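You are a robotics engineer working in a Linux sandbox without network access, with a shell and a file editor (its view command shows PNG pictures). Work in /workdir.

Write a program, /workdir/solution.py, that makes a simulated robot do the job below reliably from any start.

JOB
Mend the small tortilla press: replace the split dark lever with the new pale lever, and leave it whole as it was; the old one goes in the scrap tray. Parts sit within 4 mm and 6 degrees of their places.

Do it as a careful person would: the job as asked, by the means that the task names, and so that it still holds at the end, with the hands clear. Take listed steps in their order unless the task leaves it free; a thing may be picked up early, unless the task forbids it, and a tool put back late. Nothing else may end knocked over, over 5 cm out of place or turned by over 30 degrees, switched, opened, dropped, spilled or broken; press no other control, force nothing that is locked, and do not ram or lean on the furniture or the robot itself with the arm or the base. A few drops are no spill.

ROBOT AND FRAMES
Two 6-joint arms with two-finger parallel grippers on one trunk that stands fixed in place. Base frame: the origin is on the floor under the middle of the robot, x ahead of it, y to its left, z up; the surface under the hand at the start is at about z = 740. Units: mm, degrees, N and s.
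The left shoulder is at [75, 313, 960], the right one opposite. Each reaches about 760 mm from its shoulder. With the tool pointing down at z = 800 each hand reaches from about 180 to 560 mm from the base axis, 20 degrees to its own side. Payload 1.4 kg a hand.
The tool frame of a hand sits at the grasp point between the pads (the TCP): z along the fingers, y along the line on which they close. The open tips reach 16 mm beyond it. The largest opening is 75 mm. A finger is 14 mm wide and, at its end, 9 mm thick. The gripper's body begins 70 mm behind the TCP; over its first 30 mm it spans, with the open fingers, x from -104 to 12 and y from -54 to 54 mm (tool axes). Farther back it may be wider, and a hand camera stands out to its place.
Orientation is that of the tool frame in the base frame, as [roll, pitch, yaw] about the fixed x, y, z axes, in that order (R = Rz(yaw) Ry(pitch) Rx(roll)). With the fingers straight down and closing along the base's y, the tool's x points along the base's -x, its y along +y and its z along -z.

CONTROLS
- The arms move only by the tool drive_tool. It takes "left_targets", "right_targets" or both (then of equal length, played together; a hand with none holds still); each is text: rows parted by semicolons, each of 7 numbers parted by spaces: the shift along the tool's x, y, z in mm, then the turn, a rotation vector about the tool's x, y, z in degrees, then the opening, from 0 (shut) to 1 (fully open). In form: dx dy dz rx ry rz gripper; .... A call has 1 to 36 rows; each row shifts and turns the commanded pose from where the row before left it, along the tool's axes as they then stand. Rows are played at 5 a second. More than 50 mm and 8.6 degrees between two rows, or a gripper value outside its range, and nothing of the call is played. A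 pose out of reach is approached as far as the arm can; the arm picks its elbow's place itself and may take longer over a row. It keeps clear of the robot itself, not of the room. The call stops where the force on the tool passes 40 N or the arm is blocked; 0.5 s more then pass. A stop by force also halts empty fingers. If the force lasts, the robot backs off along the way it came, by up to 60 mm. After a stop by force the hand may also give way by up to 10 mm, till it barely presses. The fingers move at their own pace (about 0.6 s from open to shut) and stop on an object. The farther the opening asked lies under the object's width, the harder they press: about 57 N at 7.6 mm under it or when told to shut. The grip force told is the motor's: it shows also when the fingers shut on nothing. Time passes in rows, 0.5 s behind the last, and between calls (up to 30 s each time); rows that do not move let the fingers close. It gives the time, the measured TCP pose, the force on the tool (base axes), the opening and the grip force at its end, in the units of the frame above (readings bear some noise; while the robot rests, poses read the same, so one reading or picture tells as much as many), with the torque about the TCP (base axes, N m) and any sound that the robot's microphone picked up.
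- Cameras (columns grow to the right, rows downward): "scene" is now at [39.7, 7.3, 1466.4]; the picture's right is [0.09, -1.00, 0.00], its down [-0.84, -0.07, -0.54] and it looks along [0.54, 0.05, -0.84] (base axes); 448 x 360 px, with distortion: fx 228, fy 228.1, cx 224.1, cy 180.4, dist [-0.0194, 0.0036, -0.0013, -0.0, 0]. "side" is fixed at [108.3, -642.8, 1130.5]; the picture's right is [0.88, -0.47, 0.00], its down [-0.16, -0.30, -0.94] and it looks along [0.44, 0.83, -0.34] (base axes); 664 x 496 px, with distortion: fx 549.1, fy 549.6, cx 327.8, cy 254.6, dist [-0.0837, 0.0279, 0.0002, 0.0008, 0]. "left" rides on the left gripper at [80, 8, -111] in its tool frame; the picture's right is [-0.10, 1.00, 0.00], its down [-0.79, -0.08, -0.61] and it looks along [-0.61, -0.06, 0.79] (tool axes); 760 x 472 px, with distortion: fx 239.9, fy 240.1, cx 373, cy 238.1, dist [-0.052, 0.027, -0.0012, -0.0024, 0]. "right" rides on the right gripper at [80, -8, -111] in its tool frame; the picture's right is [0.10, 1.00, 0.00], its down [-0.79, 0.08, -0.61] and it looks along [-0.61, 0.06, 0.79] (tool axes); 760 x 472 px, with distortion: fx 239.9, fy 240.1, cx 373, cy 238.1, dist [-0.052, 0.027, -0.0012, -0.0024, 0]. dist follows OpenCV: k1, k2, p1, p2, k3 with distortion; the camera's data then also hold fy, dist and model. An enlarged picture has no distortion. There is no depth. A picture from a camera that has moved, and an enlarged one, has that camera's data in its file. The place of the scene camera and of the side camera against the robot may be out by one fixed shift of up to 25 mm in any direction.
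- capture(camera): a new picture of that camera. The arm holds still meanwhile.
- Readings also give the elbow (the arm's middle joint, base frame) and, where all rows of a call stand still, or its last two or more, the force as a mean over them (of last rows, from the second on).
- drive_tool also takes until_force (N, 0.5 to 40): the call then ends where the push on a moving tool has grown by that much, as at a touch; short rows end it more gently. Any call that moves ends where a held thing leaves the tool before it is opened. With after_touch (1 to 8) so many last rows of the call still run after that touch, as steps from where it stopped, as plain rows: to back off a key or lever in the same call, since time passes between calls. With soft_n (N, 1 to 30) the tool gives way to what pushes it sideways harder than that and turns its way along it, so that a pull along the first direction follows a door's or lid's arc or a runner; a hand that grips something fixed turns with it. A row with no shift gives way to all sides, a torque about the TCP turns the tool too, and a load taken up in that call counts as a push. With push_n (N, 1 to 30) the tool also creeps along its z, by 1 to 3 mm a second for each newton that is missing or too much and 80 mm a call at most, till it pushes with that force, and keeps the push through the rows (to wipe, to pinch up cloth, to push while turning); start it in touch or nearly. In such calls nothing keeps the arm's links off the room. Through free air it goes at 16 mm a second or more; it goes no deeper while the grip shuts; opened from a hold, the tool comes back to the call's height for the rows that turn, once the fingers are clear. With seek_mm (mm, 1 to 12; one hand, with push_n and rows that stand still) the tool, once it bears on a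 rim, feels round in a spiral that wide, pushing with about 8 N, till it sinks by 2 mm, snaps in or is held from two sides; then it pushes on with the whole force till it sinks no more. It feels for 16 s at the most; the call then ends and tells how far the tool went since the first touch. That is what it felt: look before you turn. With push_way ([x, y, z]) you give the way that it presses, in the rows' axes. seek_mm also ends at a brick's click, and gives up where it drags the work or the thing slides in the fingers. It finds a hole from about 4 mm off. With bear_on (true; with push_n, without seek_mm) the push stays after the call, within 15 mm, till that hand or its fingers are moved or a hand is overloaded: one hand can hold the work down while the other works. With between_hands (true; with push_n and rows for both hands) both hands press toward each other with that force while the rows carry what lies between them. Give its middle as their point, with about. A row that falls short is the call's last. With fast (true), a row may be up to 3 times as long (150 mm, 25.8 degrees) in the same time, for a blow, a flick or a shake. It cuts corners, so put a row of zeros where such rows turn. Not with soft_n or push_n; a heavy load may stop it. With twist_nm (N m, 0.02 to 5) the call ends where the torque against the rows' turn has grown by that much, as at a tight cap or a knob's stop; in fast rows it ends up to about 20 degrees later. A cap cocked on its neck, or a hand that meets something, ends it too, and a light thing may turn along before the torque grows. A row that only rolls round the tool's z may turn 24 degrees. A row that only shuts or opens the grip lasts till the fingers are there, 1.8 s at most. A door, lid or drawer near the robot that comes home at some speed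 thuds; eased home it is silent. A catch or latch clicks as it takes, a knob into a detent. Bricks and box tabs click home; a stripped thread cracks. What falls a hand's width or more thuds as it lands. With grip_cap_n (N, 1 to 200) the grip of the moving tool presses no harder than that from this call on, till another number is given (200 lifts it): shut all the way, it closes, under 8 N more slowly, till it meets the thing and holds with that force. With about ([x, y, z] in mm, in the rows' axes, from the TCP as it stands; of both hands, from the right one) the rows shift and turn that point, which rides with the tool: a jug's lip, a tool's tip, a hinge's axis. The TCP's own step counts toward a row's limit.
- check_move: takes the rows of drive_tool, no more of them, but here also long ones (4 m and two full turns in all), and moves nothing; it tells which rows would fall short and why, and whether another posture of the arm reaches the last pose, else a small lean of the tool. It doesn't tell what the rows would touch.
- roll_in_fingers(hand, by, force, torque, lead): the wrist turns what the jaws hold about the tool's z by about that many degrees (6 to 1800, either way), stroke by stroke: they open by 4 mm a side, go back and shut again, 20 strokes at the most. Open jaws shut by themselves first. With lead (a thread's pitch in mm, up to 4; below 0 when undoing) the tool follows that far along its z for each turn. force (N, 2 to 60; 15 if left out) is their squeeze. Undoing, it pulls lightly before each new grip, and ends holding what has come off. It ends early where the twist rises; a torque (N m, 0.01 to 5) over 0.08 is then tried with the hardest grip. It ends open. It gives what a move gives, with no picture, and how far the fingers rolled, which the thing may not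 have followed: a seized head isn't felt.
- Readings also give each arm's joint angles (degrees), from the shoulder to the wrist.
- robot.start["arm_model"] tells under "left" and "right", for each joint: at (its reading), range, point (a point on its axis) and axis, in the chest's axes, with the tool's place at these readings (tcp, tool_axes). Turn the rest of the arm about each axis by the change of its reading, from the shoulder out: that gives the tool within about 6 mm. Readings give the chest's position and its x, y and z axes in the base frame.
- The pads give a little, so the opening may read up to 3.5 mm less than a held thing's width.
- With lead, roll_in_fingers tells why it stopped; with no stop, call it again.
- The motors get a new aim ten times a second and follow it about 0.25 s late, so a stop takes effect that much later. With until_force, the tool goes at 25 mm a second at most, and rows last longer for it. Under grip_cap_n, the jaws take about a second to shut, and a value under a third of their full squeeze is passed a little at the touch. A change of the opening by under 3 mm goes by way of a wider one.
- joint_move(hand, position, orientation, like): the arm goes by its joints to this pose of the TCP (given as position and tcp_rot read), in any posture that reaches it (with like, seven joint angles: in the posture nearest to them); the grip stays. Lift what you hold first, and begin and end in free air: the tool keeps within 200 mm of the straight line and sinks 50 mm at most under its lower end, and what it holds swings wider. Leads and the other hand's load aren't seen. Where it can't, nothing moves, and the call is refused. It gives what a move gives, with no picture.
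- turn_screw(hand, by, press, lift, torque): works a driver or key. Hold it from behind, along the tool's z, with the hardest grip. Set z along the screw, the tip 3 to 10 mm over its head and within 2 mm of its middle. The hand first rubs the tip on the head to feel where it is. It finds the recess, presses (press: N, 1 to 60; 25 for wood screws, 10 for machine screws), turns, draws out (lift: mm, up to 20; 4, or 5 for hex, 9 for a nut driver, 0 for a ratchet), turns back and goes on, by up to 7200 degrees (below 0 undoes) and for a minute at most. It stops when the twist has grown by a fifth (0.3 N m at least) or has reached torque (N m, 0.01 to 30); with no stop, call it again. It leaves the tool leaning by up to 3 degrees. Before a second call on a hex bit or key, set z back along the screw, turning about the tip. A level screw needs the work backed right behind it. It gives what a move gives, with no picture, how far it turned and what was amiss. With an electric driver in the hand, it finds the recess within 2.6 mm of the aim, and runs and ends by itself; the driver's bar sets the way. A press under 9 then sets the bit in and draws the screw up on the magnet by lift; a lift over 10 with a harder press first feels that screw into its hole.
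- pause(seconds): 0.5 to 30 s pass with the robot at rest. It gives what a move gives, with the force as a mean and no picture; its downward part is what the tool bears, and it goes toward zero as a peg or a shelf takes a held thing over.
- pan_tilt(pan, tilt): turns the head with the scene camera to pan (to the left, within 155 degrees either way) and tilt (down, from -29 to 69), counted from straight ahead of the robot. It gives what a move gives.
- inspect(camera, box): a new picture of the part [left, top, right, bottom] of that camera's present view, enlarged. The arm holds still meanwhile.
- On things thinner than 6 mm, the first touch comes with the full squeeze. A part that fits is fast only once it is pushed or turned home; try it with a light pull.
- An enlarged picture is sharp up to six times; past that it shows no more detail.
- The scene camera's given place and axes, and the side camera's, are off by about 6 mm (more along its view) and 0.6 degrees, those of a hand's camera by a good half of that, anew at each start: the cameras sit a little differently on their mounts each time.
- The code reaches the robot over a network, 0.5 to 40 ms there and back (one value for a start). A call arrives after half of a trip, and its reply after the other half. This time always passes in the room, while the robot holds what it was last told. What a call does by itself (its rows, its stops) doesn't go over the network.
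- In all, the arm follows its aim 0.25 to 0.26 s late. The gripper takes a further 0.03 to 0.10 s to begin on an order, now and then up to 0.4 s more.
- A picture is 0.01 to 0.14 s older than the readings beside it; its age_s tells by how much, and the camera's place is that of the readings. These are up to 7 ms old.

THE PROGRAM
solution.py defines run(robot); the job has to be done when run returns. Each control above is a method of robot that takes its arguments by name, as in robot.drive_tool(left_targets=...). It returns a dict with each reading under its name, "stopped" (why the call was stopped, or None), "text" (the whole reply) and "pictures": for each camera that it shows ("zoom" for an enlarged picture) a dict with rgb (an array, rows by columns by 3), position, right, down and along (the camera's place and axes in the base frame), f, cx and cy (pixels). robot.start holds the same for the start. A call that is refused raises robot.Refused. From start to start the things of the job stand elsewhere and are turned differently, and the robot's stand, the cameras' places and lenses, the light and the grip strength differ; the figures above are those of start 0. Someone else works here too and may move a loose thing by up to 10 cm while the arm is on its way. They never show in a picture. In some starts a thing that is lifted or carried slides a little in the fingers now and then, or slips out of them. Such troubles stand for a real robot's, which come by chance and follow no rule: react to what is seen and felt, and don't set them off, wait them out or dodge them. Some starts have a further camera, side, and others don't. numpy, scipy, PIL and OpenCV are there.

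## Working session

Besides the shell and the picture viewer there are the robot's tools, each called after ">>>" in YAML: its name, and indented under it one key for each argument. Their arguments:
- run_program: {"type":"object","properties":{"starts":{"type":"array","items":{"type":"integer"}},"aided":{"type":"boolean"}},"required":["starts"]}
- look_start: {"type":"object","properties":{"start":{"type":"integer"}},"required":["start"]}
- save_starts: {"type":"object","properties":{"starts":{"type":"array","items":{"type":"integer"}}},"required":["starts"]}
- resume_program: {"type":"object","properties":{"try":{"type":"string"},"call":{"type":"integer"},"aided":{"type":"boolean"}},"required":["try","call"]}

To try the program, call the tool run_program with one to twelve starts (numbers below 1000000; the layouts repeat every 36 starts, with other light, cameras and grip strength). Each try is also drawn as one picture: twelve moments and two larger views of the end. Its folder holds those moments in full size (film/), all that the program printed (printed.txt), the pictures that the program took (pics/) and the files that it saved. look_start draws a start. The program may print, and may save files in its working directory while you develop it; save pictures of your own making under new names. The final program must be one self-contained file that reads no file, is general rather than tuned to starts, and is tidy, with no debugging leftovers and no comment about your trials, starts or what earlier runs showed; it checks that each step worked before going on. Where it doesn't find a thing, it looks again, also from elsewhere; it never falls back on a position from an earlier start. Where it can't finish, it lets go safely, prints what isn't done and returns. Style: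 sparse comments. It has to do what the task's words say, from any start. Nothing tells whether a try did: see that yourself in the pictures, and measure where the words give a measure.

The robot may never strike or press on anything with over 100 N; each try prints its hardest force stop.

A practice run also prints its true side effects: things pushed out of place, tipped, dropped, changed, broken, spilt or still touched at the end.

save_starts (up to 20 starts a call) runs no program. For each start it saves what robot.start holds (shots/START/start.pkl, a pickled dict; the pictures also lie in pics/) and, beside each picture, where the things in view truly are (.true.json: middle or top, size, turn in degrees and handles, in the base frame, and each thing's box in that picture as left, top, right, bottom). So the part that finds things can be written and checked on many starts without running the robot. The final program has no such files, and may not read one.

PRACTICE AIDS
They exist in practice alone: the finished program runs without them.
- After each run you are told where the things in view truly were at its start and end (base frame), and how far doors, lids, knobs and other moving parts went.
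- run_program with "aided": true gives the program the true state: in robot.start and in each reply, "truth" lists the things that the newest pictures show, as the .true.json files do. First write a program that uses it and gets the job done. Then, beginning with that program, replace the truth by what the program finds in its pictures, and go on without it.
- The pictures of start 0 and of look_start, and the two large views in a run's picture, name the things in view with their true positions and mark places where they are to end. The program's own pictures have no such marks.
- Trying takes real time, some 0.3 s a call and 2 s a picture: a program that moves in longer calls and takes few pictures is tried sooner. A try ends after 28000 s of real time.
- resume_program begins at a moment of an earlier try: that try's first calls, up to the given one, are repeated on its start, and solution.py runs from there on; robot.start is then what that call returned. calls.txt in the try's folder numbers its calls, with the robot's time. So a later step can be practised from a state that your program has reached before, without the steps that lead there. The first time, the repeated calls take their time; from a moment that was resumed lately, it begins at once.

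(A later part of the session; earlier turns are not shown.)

```bash
cd /workdir; mkdir -p dev; cat > dev/truth.py <<'E'
import pickle, json, glob
def truth(i):
    T={}
    for f in glob.glob(f'/workdir/shots/{i}/pics/*.true.json'):
        for t in json.load(open(f))['things']:
            T[t['name']]=t
    return T
def start(i):
    return pickle.load(open(f'/workdir/shots/{i}/start.pkl','rb'))
E
cd dev; python3 -c "
from truth import *
for i in range(36):
    s=start(i);T=truth(i)
    g=lambda n:(T[n]['centre'][:2],T[n]['yaw']) if n in T else None
    print(i,'S' if 'side' in s['pictures'] else '-', 'press',g('small tortilla press'),'new',g('new pale lever'),'tray',g('scrap tray'),'pin',g('red-knobbed pivot pin'),'leaf',g('leaflet'), [k for k in T if k not in ('small tortilla press','new pale lever','scrap tray','red-knobbed pivot pin','leaflet','mend tray','small tortilla press lid','split dark lever')], T['new pale lever']['foot_top_z'][0])
"
python3 -c "
from truth import *
import numpy as np, cv2
ims=[start(i)['pictures']['scene']['rgb'] for i in range(36)]
for k in range(3):
    rows=[np.hstack(ims[k*12+r*4:k*12+r*4+4]) for r in range(3)]
    cv2.imwrite(f'/tmp/scene{k}.png',np.vstack(rows)[:,:,::-1])
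im=start(0)['pictures']['side']['rgb']
cv2.imwrite('/tmp/s0.png',cv2.resize(im[110:400,220:640,::-1],None,fx=3.5,fy=3.5,interpolation=cv2.INTER_CUBIC))
"
```

```text
0 S press ([483.0, 148.0], -110.0) new ([479.0, -69.0], -178.0) tray ([462.0, -200.0], -90.0) pin ([517.0, 264.0], -111.0) leaf None [] 740.0
1 S press ([545.0, 127.0], -54.0) new ([547.0, -87.0], -2.0) tray ([512.0, -200.0], -90.0) pin ([467.0, 218.0], -54.0) leaf None [] 740.0
2 S press ([336.0, 95.0], -125.0) new ([329.0, -152.0], -4.0) tray ([362.0, -250.0], -90.0) pin ([398.0, 198.0], -125.0) leaf ([655.0, 66.0], -88.0) [] 740.0
3 S press ([461.0, 181.0], -111.0) new ([457.0, -48.0], 3.0) tray ([462.0, -150.0], -90.0) pin ([496.0, 296.0], -111.0) leaf None [] 740.0
4 S press ([450.0, 128.0], -93.0) new ([344.0, -94.0], 6.0) tray ([362.0, -250.0], -90.0) pin ([448.0, 249.0], -93.0) leaf None [] 740.0
5 S press ([525.0, 35.0], -64.0) new ([562.0, -180.0], -4.0) tray ([562.0, -300.0], -90.0) pin ([465.0, 140.0], -64.0) leaf None [] 740.0
6 S press ([486.0, 176.0], -93.0) new ([534.0, -15.0], -2.0) tray ([512.0, -150.0], -90.0) pin ([483.0, 297.0], -93.0) leaf None [] 740.0
7 S press ([397.0, 5.0], -104.0) new ([446.0, -202.0], 4.0) tray ([412.0, -300.0], -90.0) pin ([418.0, 123.0], -104.0) leaf None [] 740.0
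8 S press ([518.0, 200.0], -40.0) new ([505.0, -38.0], 174.0) tray ([527.0, -172.0], 82.0) pin ([421.0, 271.0], -40.0) leaf None [] 740.0
9 S press ([496.0, 57.0], -80.0) new ([536.0, -139.0], 4.0) tray ([512.0, -250.0], -90.0) pin ([466.0, 174.0], -80.0) leaf None [] 740.0
10 S press ([562.0, 171.0], -59.0) new ([500.0, -68.0], -6.0) tray ([512.0, -200.0], -90.0) pin ([493.0, 269.0], -59.0) leaf None [] 740.0
11 S press ([442.0, 5.0], -56.0) new ([517.0, -234.0], 2.0) tray ([462.0, -350.0], -90.0) pin ([368.0, 100.0], -56.0) leaf None [] 740.0
12 S press ([369.0, 54.0], -89.0) new ([418.0, -159.0], -171.0) tray ([412.0, -300.0], -90.0) pin ([358.0, 174.0], -89.0) leaf None [] 740.0
13 S press ([537.0, 56.0], -72.0) new ([511.0, -180.0], 172.0) tray ([512.0, -300.0], -90.0) pin ([492.0, 168.0], -72.0) leaf None [] 740.0
14 S press ([434.0, 12.0], -83.0) new ([424.0, -182.0], -3.0) tray ([412.0, -300.0], -90.0) pin ([410.0, 130.0], -83.0) leaf None [] 740.0
15 S press ([509.0, 170.0], -112.0) new ([498.0, -51.0], 5.0) tray ([512.0, -200.0], -90.0) pin ([546.0, 285.0], -112.0) leaf None [] 740.0
16 S press ([416.0, 170.0], -93.0) new ([521.0, -22.0], -179.0) tray ([462.0, -150.0], -90.0) pin ([414.0, 290.0], -93.0) leaf None [] 740.0
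17 S press ([472.0, 144.0], -78.0) new ([475.0, -76.0], -8.0) tray ([512.0, -200.0], -90.0) pin ([439.0, 259.0], -78.0) leaf None [] 740.0
18 S press ([533.0, 69.0], -50.0) new ([547.0, -141.0], 6.0) tray ([512.0, -250.0], -90.0) pin ([449.0, 155.0], -50.0) leaf None [] 740.0
19 S press ([438.0, 68.0], -84.0) new ([252.0, -33.0], -75.0) tray ([362.0, -300.0], -90.0) pin ([416.0, 187.0], -84.0) leaf ([672.0, 2.0], -85.0) [] 740.0
20 S press ([371.0, 204.0], -147.0) new ([397.0, -59.0], -9.0) tray ([362.0, -200.0], -90.0) pin ([467.0, 276.0], -147.0) leaf None [] 740.0
21 S press ([501.0, 98.0], -42.0) new ([513.0, -103.0], 0.0) tray ([462.0, -250.0], -90.0) pin ([406.0, 173.0], -42.0) leaf None [] 740.0
22 S press ([519.0, 76.0], -124.0) new ([540.0, -161.0], 2.0) tray ([512.0, -250.0], -90.0) pin ([579.0, 180.0], -124.0) leaf None [] 740.0
23 S press ([525.0, 213.0], -84.0) new ([434.0, -43.0], 0.0) tray ([462.0, -150.0], -90.0) pin ([504.0, 331.0], -84.0) leaf None [] 740.0
24 S press ([558.0, 182.0], -101.0) new ([506.0, -64.0], 170.0) tray ([512.0, -200.0], -90.0) pin ([573.0, 301.0], -101.0) leaf None [] 740.0
25 S press ([519.0, 202.0], -60.0) new ([469.0, -42.0], -7.0) tray ([512.0, -150.0], -90.0) pin ([451.0, 301.0], -60.0) leaf None [] 740.0
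26 S press ([392.0, 113.0], -138.0) new ([399.0, -107.0], -1.0) tray ([412.0, -200.0], -90.0) pin ([476.0, 199.0], -138.0) leaf None [] 740.0
27 S press ([519.0, 181.0], -83.0) new ([434.0, -73.0], -1.0) tray ([462.0, -200.0], -90.0) pin ([497.0, 299.0], -83.0) leaf None [] 740.0
28 S press ([479.0, 64.0], -73.0) new ([546.0, -175.0], -2.0) tray ([512.0, -300.0], -90.0) pin ([436.0, 176.0], -73.0) leaf None [] 740.0
29 S press ([477.0, 212.0], -57.0) new ([435.0, -8.0], 9.0) tray ([462.0, -150.0], -90.0) pin ([405.0, 308.0], -57.0) leaf None [] 740.0
30 S press ([495.0, 195.0], -58.0) new ([423.0, -37.0], -8.0) tray ([462.0, -150.0], -90.0) pin ([424.0, 292.0], -58.0) leaf None [] 740.0
31 S press ([507.0, 127.0], -74.0) new ([440.0, -79.0], 5.0) tray ([462.0, -250.0], -90.0) pin ([466.0, 240.0], -74.0) leaf None [] 740.0
32 S press ([504.0, 104.0], -97.0) new ([440.0, -124.0], 6.0) tray ([462.0, -250.0], -90.0) pin ([511.0, 224.0], -97.0) leaf None [] 740.0
33 S press ([405.0, 92.0], -62.0) new ([464.0, -123.0], -2.0) tray ([412.0, -250.0], -90.0) pin ([341.0, 194.0], -62.0) leaf None [] 740.0
34 S press ([430.0, 34.0], -87.0) new ([392.0, -198.0], 0.0) tray ([412.0, -300.0], -90.0) pin ([415.0, 153.0], -87.0) leaf None [] 740.0
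35 S press ([357.0, 62.0], -83.0) new ([351.0, -132.0], -5.0) tray ([362.0, -250.0], -90.0) pin ([334.0, 180.0], -83.0) leaf ([695.0, 48.0], -85.0) [] 740.0
```

View /tmp/scene0.png

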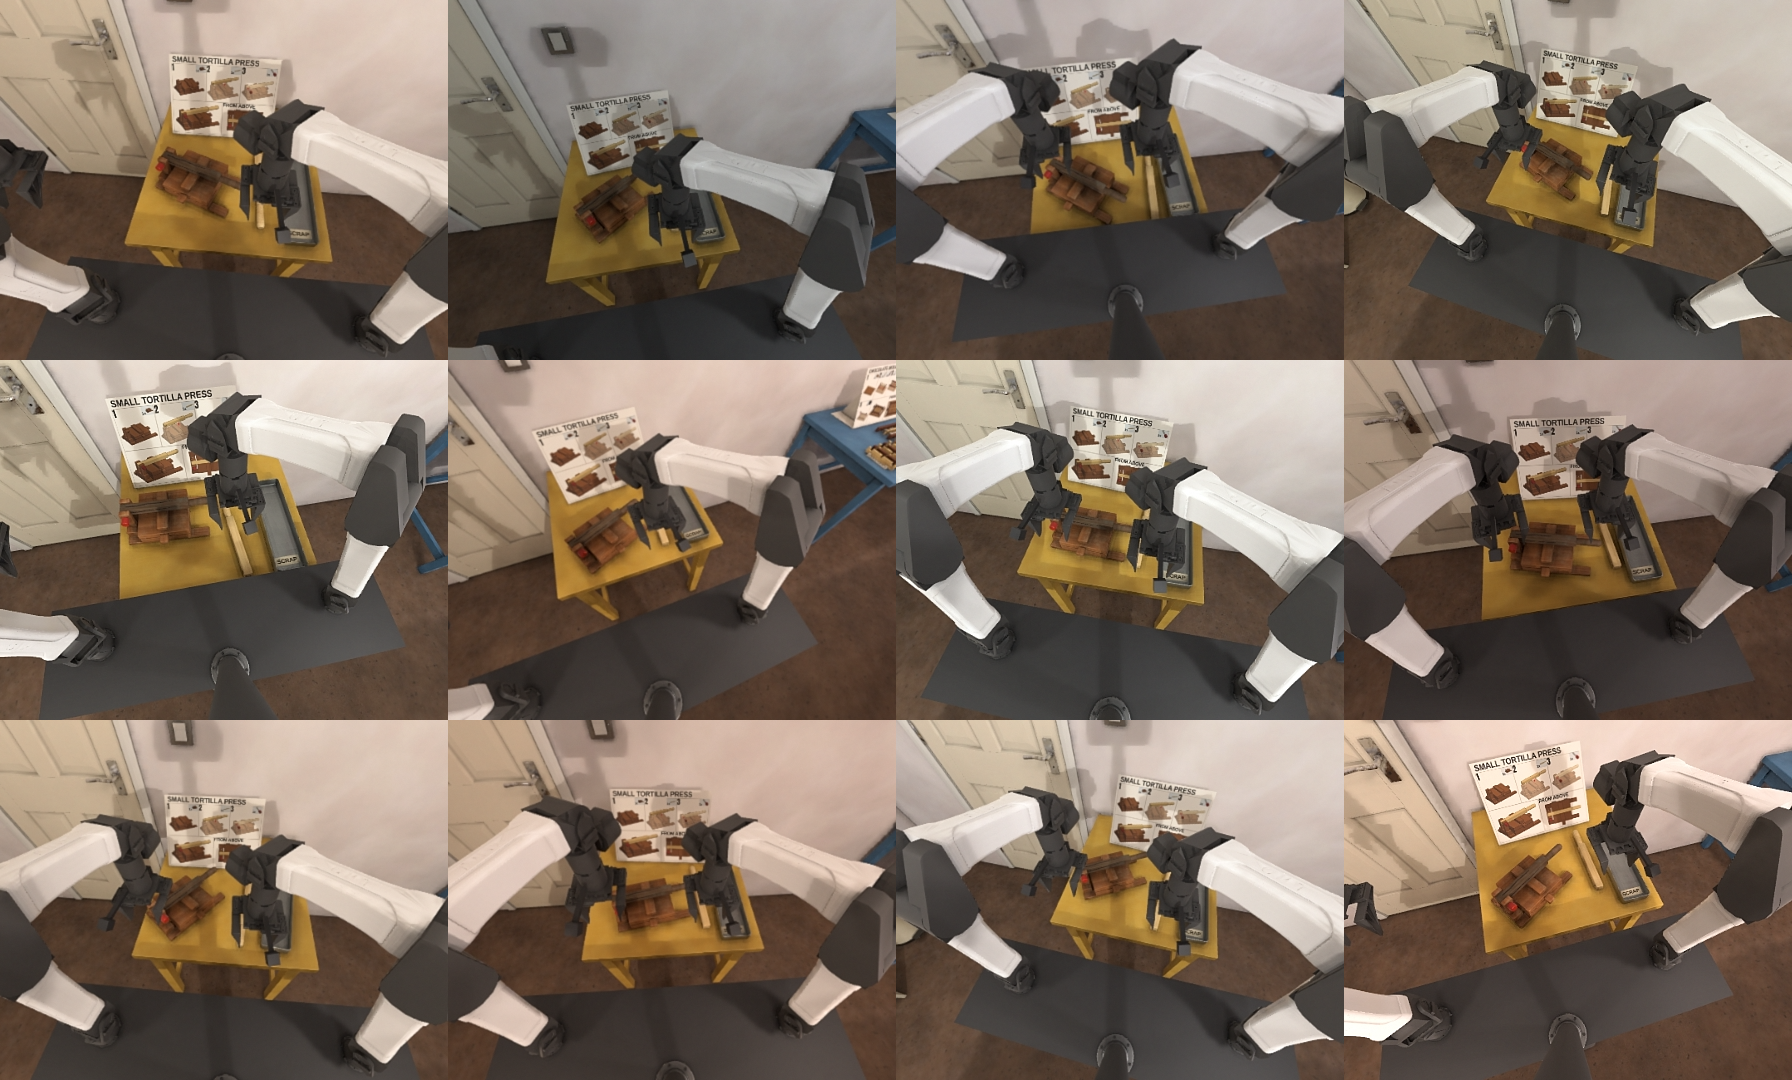

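View /tmp/s0.png

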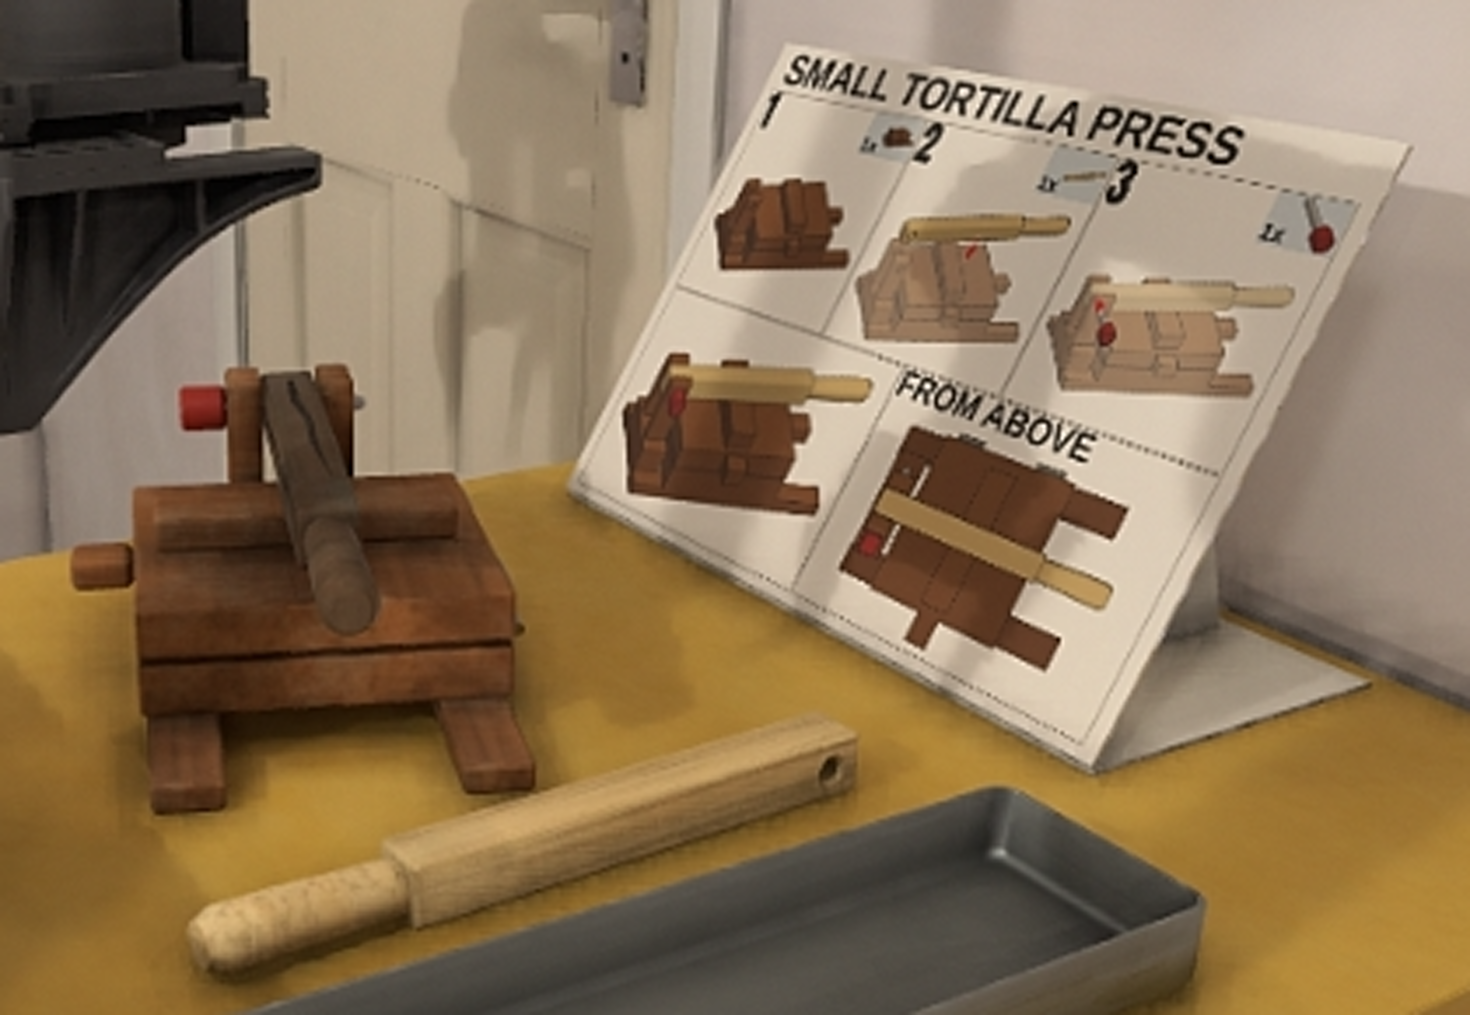

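```bash
cd /workdir; cat > solution.py <<'E'
import numpy as np, pickle, cv2
def run(robot):
    print(robot.start['text'])
    print(robot.start.get('truth'))
    r=robot.inspect(camera='side', box=[235,195,385,345])
    print(r['text']); print({k:(v if k!='rgb' else v.shape) for k,v in r['pictures']['zoom'].items()})
    r=robot.inspect(camera='side', box=[255,200,345,270])
    print({k:(v if k!='rgb' else v.shape) for k,v in r['pictures']['zoom'].items()})
    r=robot.inspect(camera='side', box=[385,120,625,335])
    r=robot.inspect(camera='side', box=[410,300,480,350])
    r=robot.inspect(camera='scene', box=[145,135,245,225])
    print({k:(v if k!='rgb' else v.shape) for k,v in r['pictures']['zoom'].items()})
    r=robot.drive_tool(right_targets='0 -40 -30 0 0 0 1;'*3+'0 -40 -30 0 0 0 1')
    print(r['text']); print(r.keys(), r['pictures'].keys())
    r=robot.capture(camera='scene')
    print(r['text']); print(r.keys(), r['pictures'].keys())
    r=robot.inspect(camera='scene', box=[160,45,290,140])
    r=robot.check_move(right_targets='0 -400 0 0 0 0 1; 0 0 0 0 0 170 1')
    print(r)
E
```

```text
(no output)
```

>>> run_program:
  starts: [0]
  aided: true

```text
start 0: the program ran to its end; ended at 1 s after 9 calls; force stops 0; side effects: none; picture: runs/003_start0/film.png
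truly, at the start (base frame, mm): small tortilla press middle [483.0, 148.0, 798.0], turned -110.0 degrees; new pale lever middle [479.0, -69.0, 754.0], turned -178.0 degrees; red-knobbed pivot pin middle [517.0, 264.0, 838.0], turned -111.0 degrees; split dark lever middle [477.0, 134.0, 838.0], turned -110.0 degrees; mend tray top [462.0, -200.0, 744.0], turned -90.0 degrees; scrap tray middle [462.0, -200.0, 757.0], turned -90.0 degrees; small tortilla press lid middle [484.0, 157.0, 797.0], turned to -0.0 degrees (shut 0.0, open 105.0)
truly, at the end (base frame, mm): small tortilla press middle [483.0, 148.0, 798.0], turned -110.0 degrees; new pale lever middle [479.0, -69.0, 754.0], turned -178.0 degrees; red-knobbed pivot pin middle [517.0, 264.0, 838.0], turned -111.0 degrees; split dark lever middle [477.0, 134.0, 838.0], turned -110.0 degrees; mend tray top [462.0, -200.0, 744.0], turned -90.0 degrees; scrap tray middle [462.0, -200.0, 757.0], turned -90.0 degrees; small tortilla press lid middle [484.0, 157.0, 797.0], turned to -0.0 degrees (shut 0.0, open 105.0)
truly, parts that move: small tortilla press lid turns from 0 (shut) to 105 (open) degrees: -0 at the start, -0 to -0 on the way, -0 at the end
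, 0.0, 84.9, 86.9, 90.8, 34.4]
right_elbow: [105.2, -266.9, 1222.5]
right hand out of reach, approached as far as the arm can: row 3 (row 3: joint 4 at its end (1 is at the shoulder); short by 49.0 mm and 0.0 degrees)
right joints allow a turn about the tool's z of: [80.0, -160.0]
chest position: [0.1, 0.1, 960.1]
chest axes: [[1.0, 0.0, 0.0], [0.0, 1.0, 0.0], [0.0, 0.0, 1.0]]
head pan, tilt: [4.9, 57.5]
dict_keys(['stopped', 'text', 'time', 'left_position', 'left_tcp_rot', 'left_ft_force', 'left_ft_torque', 'left_gripper_width', 'left_gripper_force', 'left_joint angles', 'left_elbow', 'right_position', 'right_tcp_rot', 'right_ft_force', 'right_ft_torque', 'right_gripper_width', 'right_gripper_force', 'right_joint angles', 'right_elbow', 'right hand out of reach, approached as far as the arm can', "right joints allow a turn about the tool's z of", 'chest position', 'chest axes', 'head pan, tilt', 'truth', 'pictures']) dict_keys([])
taken
dict_keys(['stopped', 'text', 'taken', 'truth', 'pictures']) dict_keys(['scene'])
{'stopped': None, 'text': 'right hand would fall short: row 1, 2 (row 1: joint 4 at its end (1 is at the shoulder); short by 38.0 mm and 0.0 degrees; another posture of the arm reaches the last pose)', 'right hand would fall short': 'row 1, 2 (row 1: joint 4 at its end (1 is at the shoulder); short by 38.0 mm and 0.0 degrees; another posture of the arm reaches the last pose)', 'truth': [{'name': 'small tortilla press', 'centre': [483.0, 148.0, 798.0], 'size': [284.0, 170.0, 116.0], 'yaw': -110.0, 'tilt': 0, 'foot_top_z': [740.0, 855.0]}, {'name': 'new pale lever', 'centre': [479.0, -69.0, 754.0], 'size': [303.0, 28.0, 28.0], 'yaw': -178.0, 'tilt': 0, 'foot_top_z': [740.0, 768.0]}, {'name': 'red-knobbed pivot pin', 'centre': [517.0, 264.0, 838.0], 'size': [24.0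, 24.0, 98.0], 'yaw': -111.0, 'tilt': 90, 'foot_top_z': [826.0, 850.0]}, {'name': 'split dark lever', 'centre': [477.0, 134.0, 838.0], 'size': [303.0, 28.0, 28.0], 'yaw': -110.0, 'tilt': 0, 'foot_top_z': [824.0, 852.0]}, {'name': 'mend tray', 'top': [462.0, -200.0, 744.0], 'size': [99.0, 354.0], 'yaw': -90.0}, {'name': 'scrap tray', 'centre': [462.0, -200.0, 757.0], 'size': [105.0, 360.0, 35.0], 'yaw': -90.0, 'tilt': 0, 'foot_top_z': [740.0, 775.0]}, {'name': 'small tortilla press lid', 'centre': [484.0, 157.0, 797.0], 'handles': [[390.0, 192.0, 795.0]], 'moves': 'turns', 'axis': [0.35, 0.94, 0.0], 'pivot': [568.0, 125.0, 781.0], 'now': -0.0, 'shut_open': [0.0, 105.0]}], 'pictures': {}}
```

```bash
cd /workdir; ls -R runs/003_start0; cat runs/003_start0/calls.txt; grep -n "'f'" runs/003_start0/printed.txt | cut -c1-500
```

```text
runs/003_start0:
calls.txt
film
film.png
pics
printed.txt
solution.py

runs/003_start0/film:
00_0s.png
01_0s.png
02_0s.png
03_1s.png
04_1s.png
05_1s.png
06_1s.png
07_1s.png
08_1s.png
09_1s.png
10_1s.png
11_1s.png

runs/003_start0/pics:
000_left.json
000_left.png
000_right.json
000_right.png
000_scene.json
000_scene.png
000_side.json
000_side.png
001_zoom.json
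001_zoom.png
002_zoom.json
002_zoom.png
003_zoom.json
003_zoom.png
004_zoom.json
004_zoom.png
005_zoom.json
005_zoom.png
007_scene.json
007_scene.png
008_zoom.json
008_zoom.png
1 0.1 s inspect
2 0.1 s inspect
3 0.1 s inspect
4 0.1 s inspect
5 0.2 s inspect
6 1.3 s drive_tool
7 1.3 s capture
8 1.3 s inspect
9 1.3 s check_move
23:{'position': array([ 108.3, -642.8, 1130.5]), 'right': array([ 0.8836, -0.4683,  0.    ]), 'down': array([-0.16  , -0.3019, -0.9398]), 'along': array([ 0.4401,  0.8304, -0.3417]), 'f': 1816.2, 'cx': 391.4, 'cy': 197.7, 'age_s': 0.108, 'rgb': (498, 664, 3)}
24:{'position': array([ 108.3, -642.8, 1130.5]), 'right': array([ 0.8836, -0.4683,  0.    ]), 'down': array([-0.16  , -0.3019, -0.9398]), 'along': array([ 0.4401,  0.8304, -0.3417]), 'f': 3901.1, 'cx': 530.1, 'cy': 388.3, 'age_s': 0.072, 'rgb': (498, 664, 3)}
25:{'position': array([  39.7,    7.3, 1466.4]), 'right': array([ 0.0846, -0.9964,  0.    ]), 'down': array([-0.8404, -0.0714, -0.5372]), 'along': array([ 0.5353,  0.0455, -0.8434]), 'f': 905.7, 'cx': 340.0, 'cy': 180.5, 'age_s': 0.041, 'rgb': (358, 448, 3)}
```

View /workdir/runs/003_start0/pics/001_zoom.png

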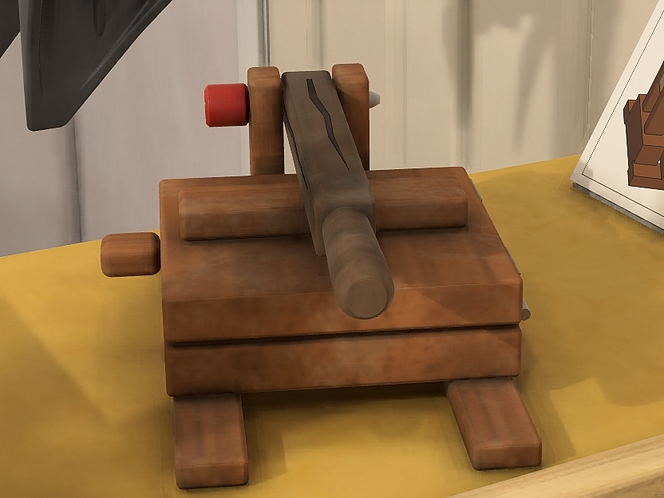

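View /workdir/runs/003_start0/pics/002_zoom.png

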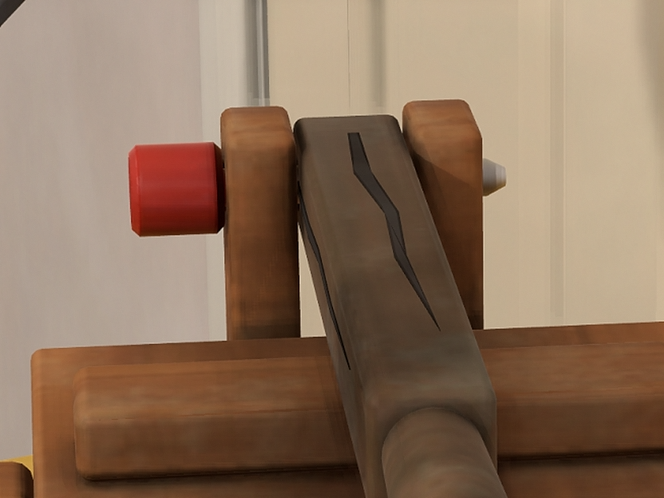

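View /workdir/runs/003_start0/pics/008_zoom.png

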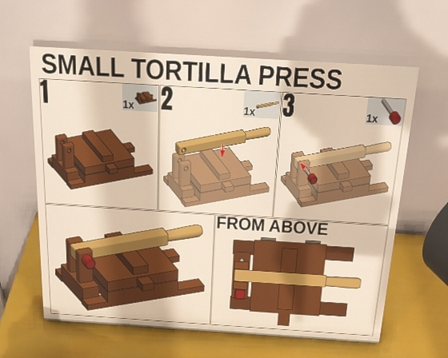

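View /workdir/runs/003_start0/pics/005_zoom.png

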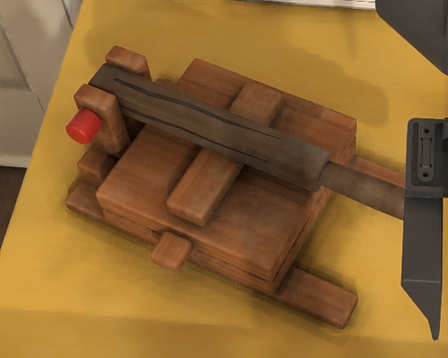

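View /workdir/runs/003_start0/pics/004_zoom.png

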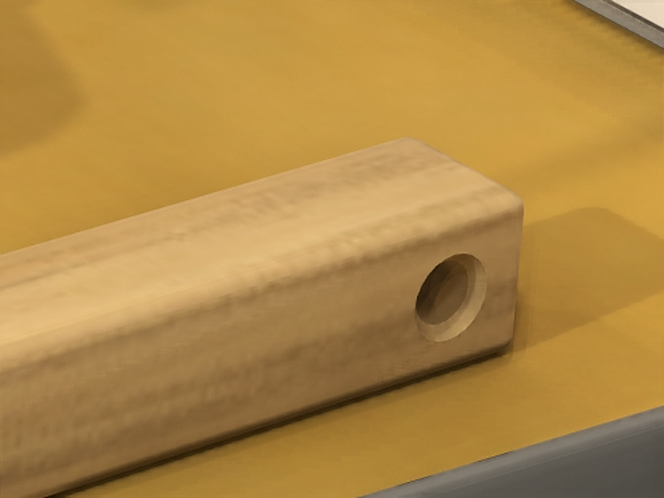

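View /workdir/runs/003_start0/film.png

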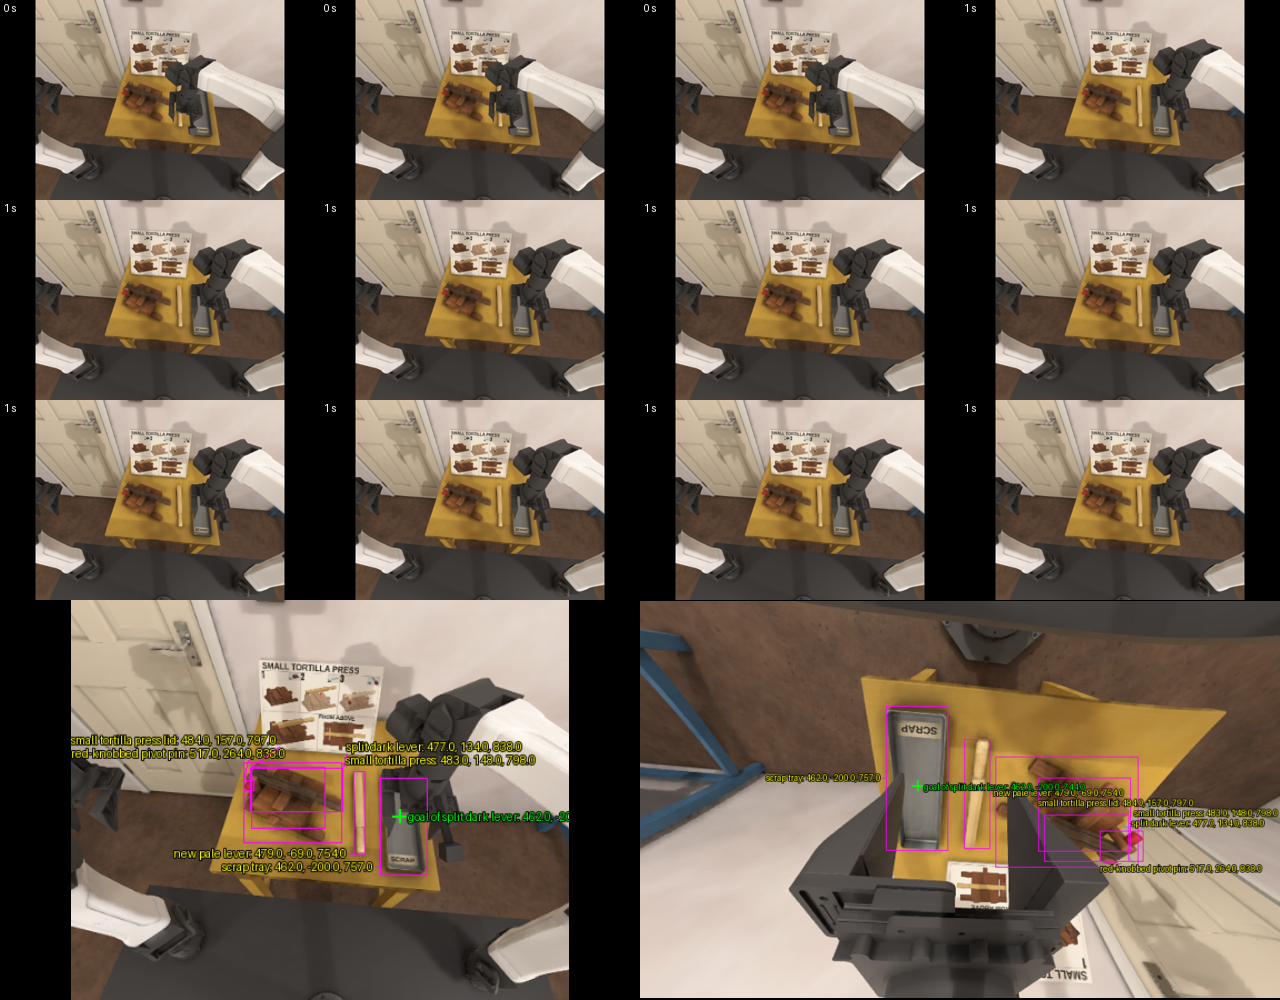

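```bash
cd /workdir; cat > solution.py <<'E'
import numpy as np, pickle, cv2
from scipy.spatial.transform import Rotation as Rot
np.set_printoptions(precision=2, suppress=True, linewidth=200)
def pose(r,h):
    return np.array(r[h+'_position']), Rot.from_euler('xyz',r[h+'_tcp_rot'],degrees=True).as_matrix()
def tool(az,pitch=0):
    return Rot.from_euler('z',az,degrees=True).as_matrix()@Rot.from_euler('y',-pitch,degrees=True).as_matrix()@np.diag([-1.,1,-1])
class Arm:
    def __init__(s,robot,h):
        s.r=robot;s.h=h;s.p,s.R=pose(robot.start,h);s.g=1
    def go(s,p,R=None,g=None,step=25,hold=0,**kw):
        R=s.R if R is None else R; p=np.array(p,float)
        if g is not None:s.g=g
        rv=Rot.from_matrix(s.R.T@R).as_rotvec()
        n=int(max(1,np.ceil(np.linalg.norm(p-s.p)/step),np.ceil(np.degrees(np.linalg.norm(rv))/6)))
        rows=[];Rc=s.R
        for i in range(n):
            rows.append([*(Rc.T@(p-s.p)/n),*np.degrees(rv/n),s.g]);Rc=Rc@Rot.from_rotvec(rv/n).as_matrix()
        rows+=[[0]*6+[s.g]]*hold
        s.p,s.R=p,R
        r=s.r.drive_tool(**{s.h+'_targets':';'.join(' '.join('%.3f'%v for v in w) for w in rows)},**kw)
        pm,Rm=pose(r,s.h)
        print(s.h,'t',r['time'],'cmd',p,'err',pm-p,'rot',Rot.from_matrix(Rm@R.T).as_rotvec(degrees=True),'F',r[s.h+'_ft_force'],r['stopped'],[k for k in r if 'reach' in k], r[s.h+'_joint angles'])
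        s.last=r
        return r
def run(robot):
    L=Arm(robot,'left');Rr=Arm(robot,'right')
    log=[]
    def snap(cam,box=None):
        r=robot.capture(camera=cam) if box is None else robot.inspect(camera=cam,box=box)
        log.append((cam,box,list(r['pictures'].values())[0]))
    Rr.go([300,-420,950],tool(0))
    snap('side')
    Rr.go([330,-330,950],tool(-28))
    snap('side'); snap('right')
    Rr.go([330,-330,950],tool(-28),g=0.33,hold=3); snap('right');snap('side')
    Rr.go([330,-330,950],tool(-28),g=0.0,hold=3); snap('right')
    Rr.go([300,-420,950],tool(0),g=1)
    snap('scene',[145,135,255,225])
    L.go([400,300,960],tool(-20))
    for i in range(3): L.go(L.p,hold=2)
    for i in range(6): L.go(L.p+[1,0,0])
    for i in range(8): L.go(L.p+[-1,0,0])
    for i in range(6): L.go(L.p+[0,1,0])
    for i in range(8): L.go(L.p+[0,-1,0])
    for i in range(6): L.go(L.p+[0,0,1])
    for i in range(8): L.go(L.p+[0,0,-1])
    snap('left')
    L.go([470,280,930],tool(-20)); snap('left'); snap('left',[280,150,480,300])
    L.go([420,300,900],tool(-20,30)); snap('left'); snap('left',[280,100,480,300]);snap('side')
    L.go([400,300,860],tool(-20,30)); snap('left'); snap('left',[280,100,480,300])
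    L.go([400,300,960],tool(-20))
    L.go([490,150,960],tool(-20)); snap('left');snap('left',[150,50,600,330])
    L.go([540,330,960],tool(-110)); snap('left');snap('left',[150,50,600,330])
    pickle.dump(log,open('log.pkl','wb'))
E
```

```text
(no output)
```

>>> run_program:
  starts: [0]

```text
start 0: the program ran to its end; ended at 57 s after 76 calls; force stops 0; side effects: none; picture: runs/004_start0/film.png
truly, at the start (base frame, mm): small tortilla press middle [483.0, 148.0, 798.0], turned -110.0 degrees; new pale lever middle [479.0, -69.0, 754.0], turned -178.0 degrees; red-knobbed pivot pin middle [517.0, 264.0, 838.0], turned -111.0 degrees; split dark lever middle [477.0, 134.0, 838.0], turned -110.0 degrees; mend tray top [462.0, -200.0, 744.0], turned -90.0 degrees; scrap tray middle [462.0, -200.0, 757.0], turned -90.0 degrees; small tortilla press lid middle [484.0, 157.0, 797.0], turned to -0.0 degrees (shut 0.0, open 105.0)
truly, at the end (base frame, mm): small tortilla press middle [483.0, 148.0, 798.0], turned -110.0 degrees; new pale lever middle [479.0, -69.0, 754.0], turned -178.0 degrees; red-knobbed pivot pin middle [517.0, 264.0, 838.0], turned -111.0 degrees; split dark lever middle [477.0, 134.0, 838.0], turned -110.0 degrees; mend tray top [462.0, -200.0, 744.0], turned -90.0 degrees; small tortilla press lid middle [484.0, 157.0, 797.0], turned to -0.0 degrees (shut 0.0, open 105.0); scrap tray middle [462.0, -200.0, 757.0], turned -90.0 degrees; leaflet middle [825.0, 93.0, 873.0], turned -90.0 degrees
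truly, parts that move: small tortilla press lid turns from 0 (shut) to 105 (open) degrees: -0 at the start, -0 to -0 on the way, -0 at the end
.5] rot [ 0.14  0.38 -0.4 ] F [1.2, 1.6, -1.6] None [] [2.3, 24.5, 0.0, 78.9, 76.9, 90.1, -18.1]
left t 40.0 cmd [398. 298. 965.] err [ 0.5  2.2 -3.5] rot [ 0.14  0.38 -0.4 ] F [-0.7, 0.4, -1.8] None [] [2.3, 24.5, 0.0, 78.9, 77.0, 90.1, -18.1]
left t 40.7 cmd [398. 298. 966.] err [ 0.5  2.1 -4.4] rot [ 0.14  0.38 -0.4 ] F [-2.0, 1.5, -2.6] None [] [2.3, 24.6, 0.0, 78.9, 77.0, 90.1, -18.1]
left t 41.5 cmd [398. 298. 965.] err [ 0.5  2.1 -3.4] rot [ 0.14  0.38 -0.4 ] F [-2.0, 0.5, -2.5] None [] [2.3, 24.6, 0.0, 78.9, 77.0, 90.1, -18.1]
left t 42.2 cmd [398. 298. 964.] err [ 0.8  2.  -2.5] rot [ 0.14  0.38 -0.4 ] F [-0.4, 1.0, -0.5] None [] [2.3, 24.5, 0.0, 78.9, 76.9, 90.1, -18.1]
left t 42.9 cmd [398. 298. 963.] err [ 1.   1.9 -1.5] rot [ 0.1   0.28 -0.4 ] F [0.8, 0.8, -0.5] None [] [2.4, 24.6, 0.0, 78.9, 76.9, 90.1, -18.0]
left t 43.6 cmd [398. 298. 962.] err [ 1.3  1.8 -0.6] rot [ 0.1   0.28 -0.4 ] F [3.3, 0.2, 0.5] None [] [2.4, 24.5, 0.0, 78.9, 76.8, 90.1, -18.1]
left t 44.3 cmd [398. 298. 961.] err [1.4 1.8 0.3] rot [ 0.1   0.28 -0.4 ] F [1.3, 1.3, 1.0] None [] [2.4, 24.5, 0.0, 78.9, 76.8, 90.1, -18.1]
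left t 45.0 cmd [398. 298. 960.] err [1.4 1.8 1.2] rot [ 0.1   0.28 -0.4 ] F [3.2, 0.8, 2.3] None [] [2.4, 24.5, 0.0, 78.9, 76.8, 90.1, -18.0]
left t 45.8 cmd [398. 298. 959.] err [1.4 1.8 2.2] rot [ 0.1   0.28 -0.4 ] F [2.6, 1.3, 1.4] None [] [2.4, 24.5, 0.0, 78.9, 76.8, 90.1, -18.0]
left t 46.5 cmd [398. 298. 958.] err [1.4 1.7 3.1] rot [ 0.1   0.28 -0.4 ] F [2.8, 0.7, 1.9] None [] [2.4, 24.5, 0.0, 79.0, 76.8, 90.1, -18.0]
left t 47.8 cmd [470. 280. 930.] err [1.8 3.7 2. ] rot [-0.02 -1.49 -0.49] F [-11.6, 2.5, -4.2] None [] [4.0, 41.8, 0.0, 58.1, 78.5, 90.1, -16.5]
left t 49.5 cmd [420. 300. 900.] err [-4.8  0.6 -7.9] rot [0.63 2.85 0.91] F [7.3, -0.3, 1.4] None [] [-2.4, 7.8, 0.0, 117.9, 28.9, 80.1, -19.2]
left t 50.5 cmd [400. 300. 860.] err [-5.4 -0.2 -5.9] rot [0.37 2.63 0.61] F [6.0, -1.7, 1.5] None [] [-2.6, 7.4, 0.0, 128.2, 19.0, 79.6, -19.6]
left t 52.1 cmd [400. 300. 960.] err [ 9.6 -2.1  0.9] rot [-1.43 -3.84 -0.7 ] F [-8.6, 1.3, -2.8] None [] [2.0, 22.9, 0.0, 80.8, 72.5, 88.7, -18.7]
left t 53.6 cmd [490. 150. 960.] err [-31.3  52.2   3.9] rot [-1.32 -1.53 -1.01] F [-11.9, 3.0, -3.9] None ['left hand out of reach, approached as far as the arm can'] [14.1, 42.9, 0.0, 48.9, 86.3, 89.1, -6.9]
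left t 57.2 cmd [540. 330. 960.] err [-36.6  51.3 -13.1] rot [-0.55  1.78  2.19] F [13.1, 0.6, 3.0] None [] [-5.4, 39.7, 0.0, 58.5, 83.7, 89.5, -113.2]
```

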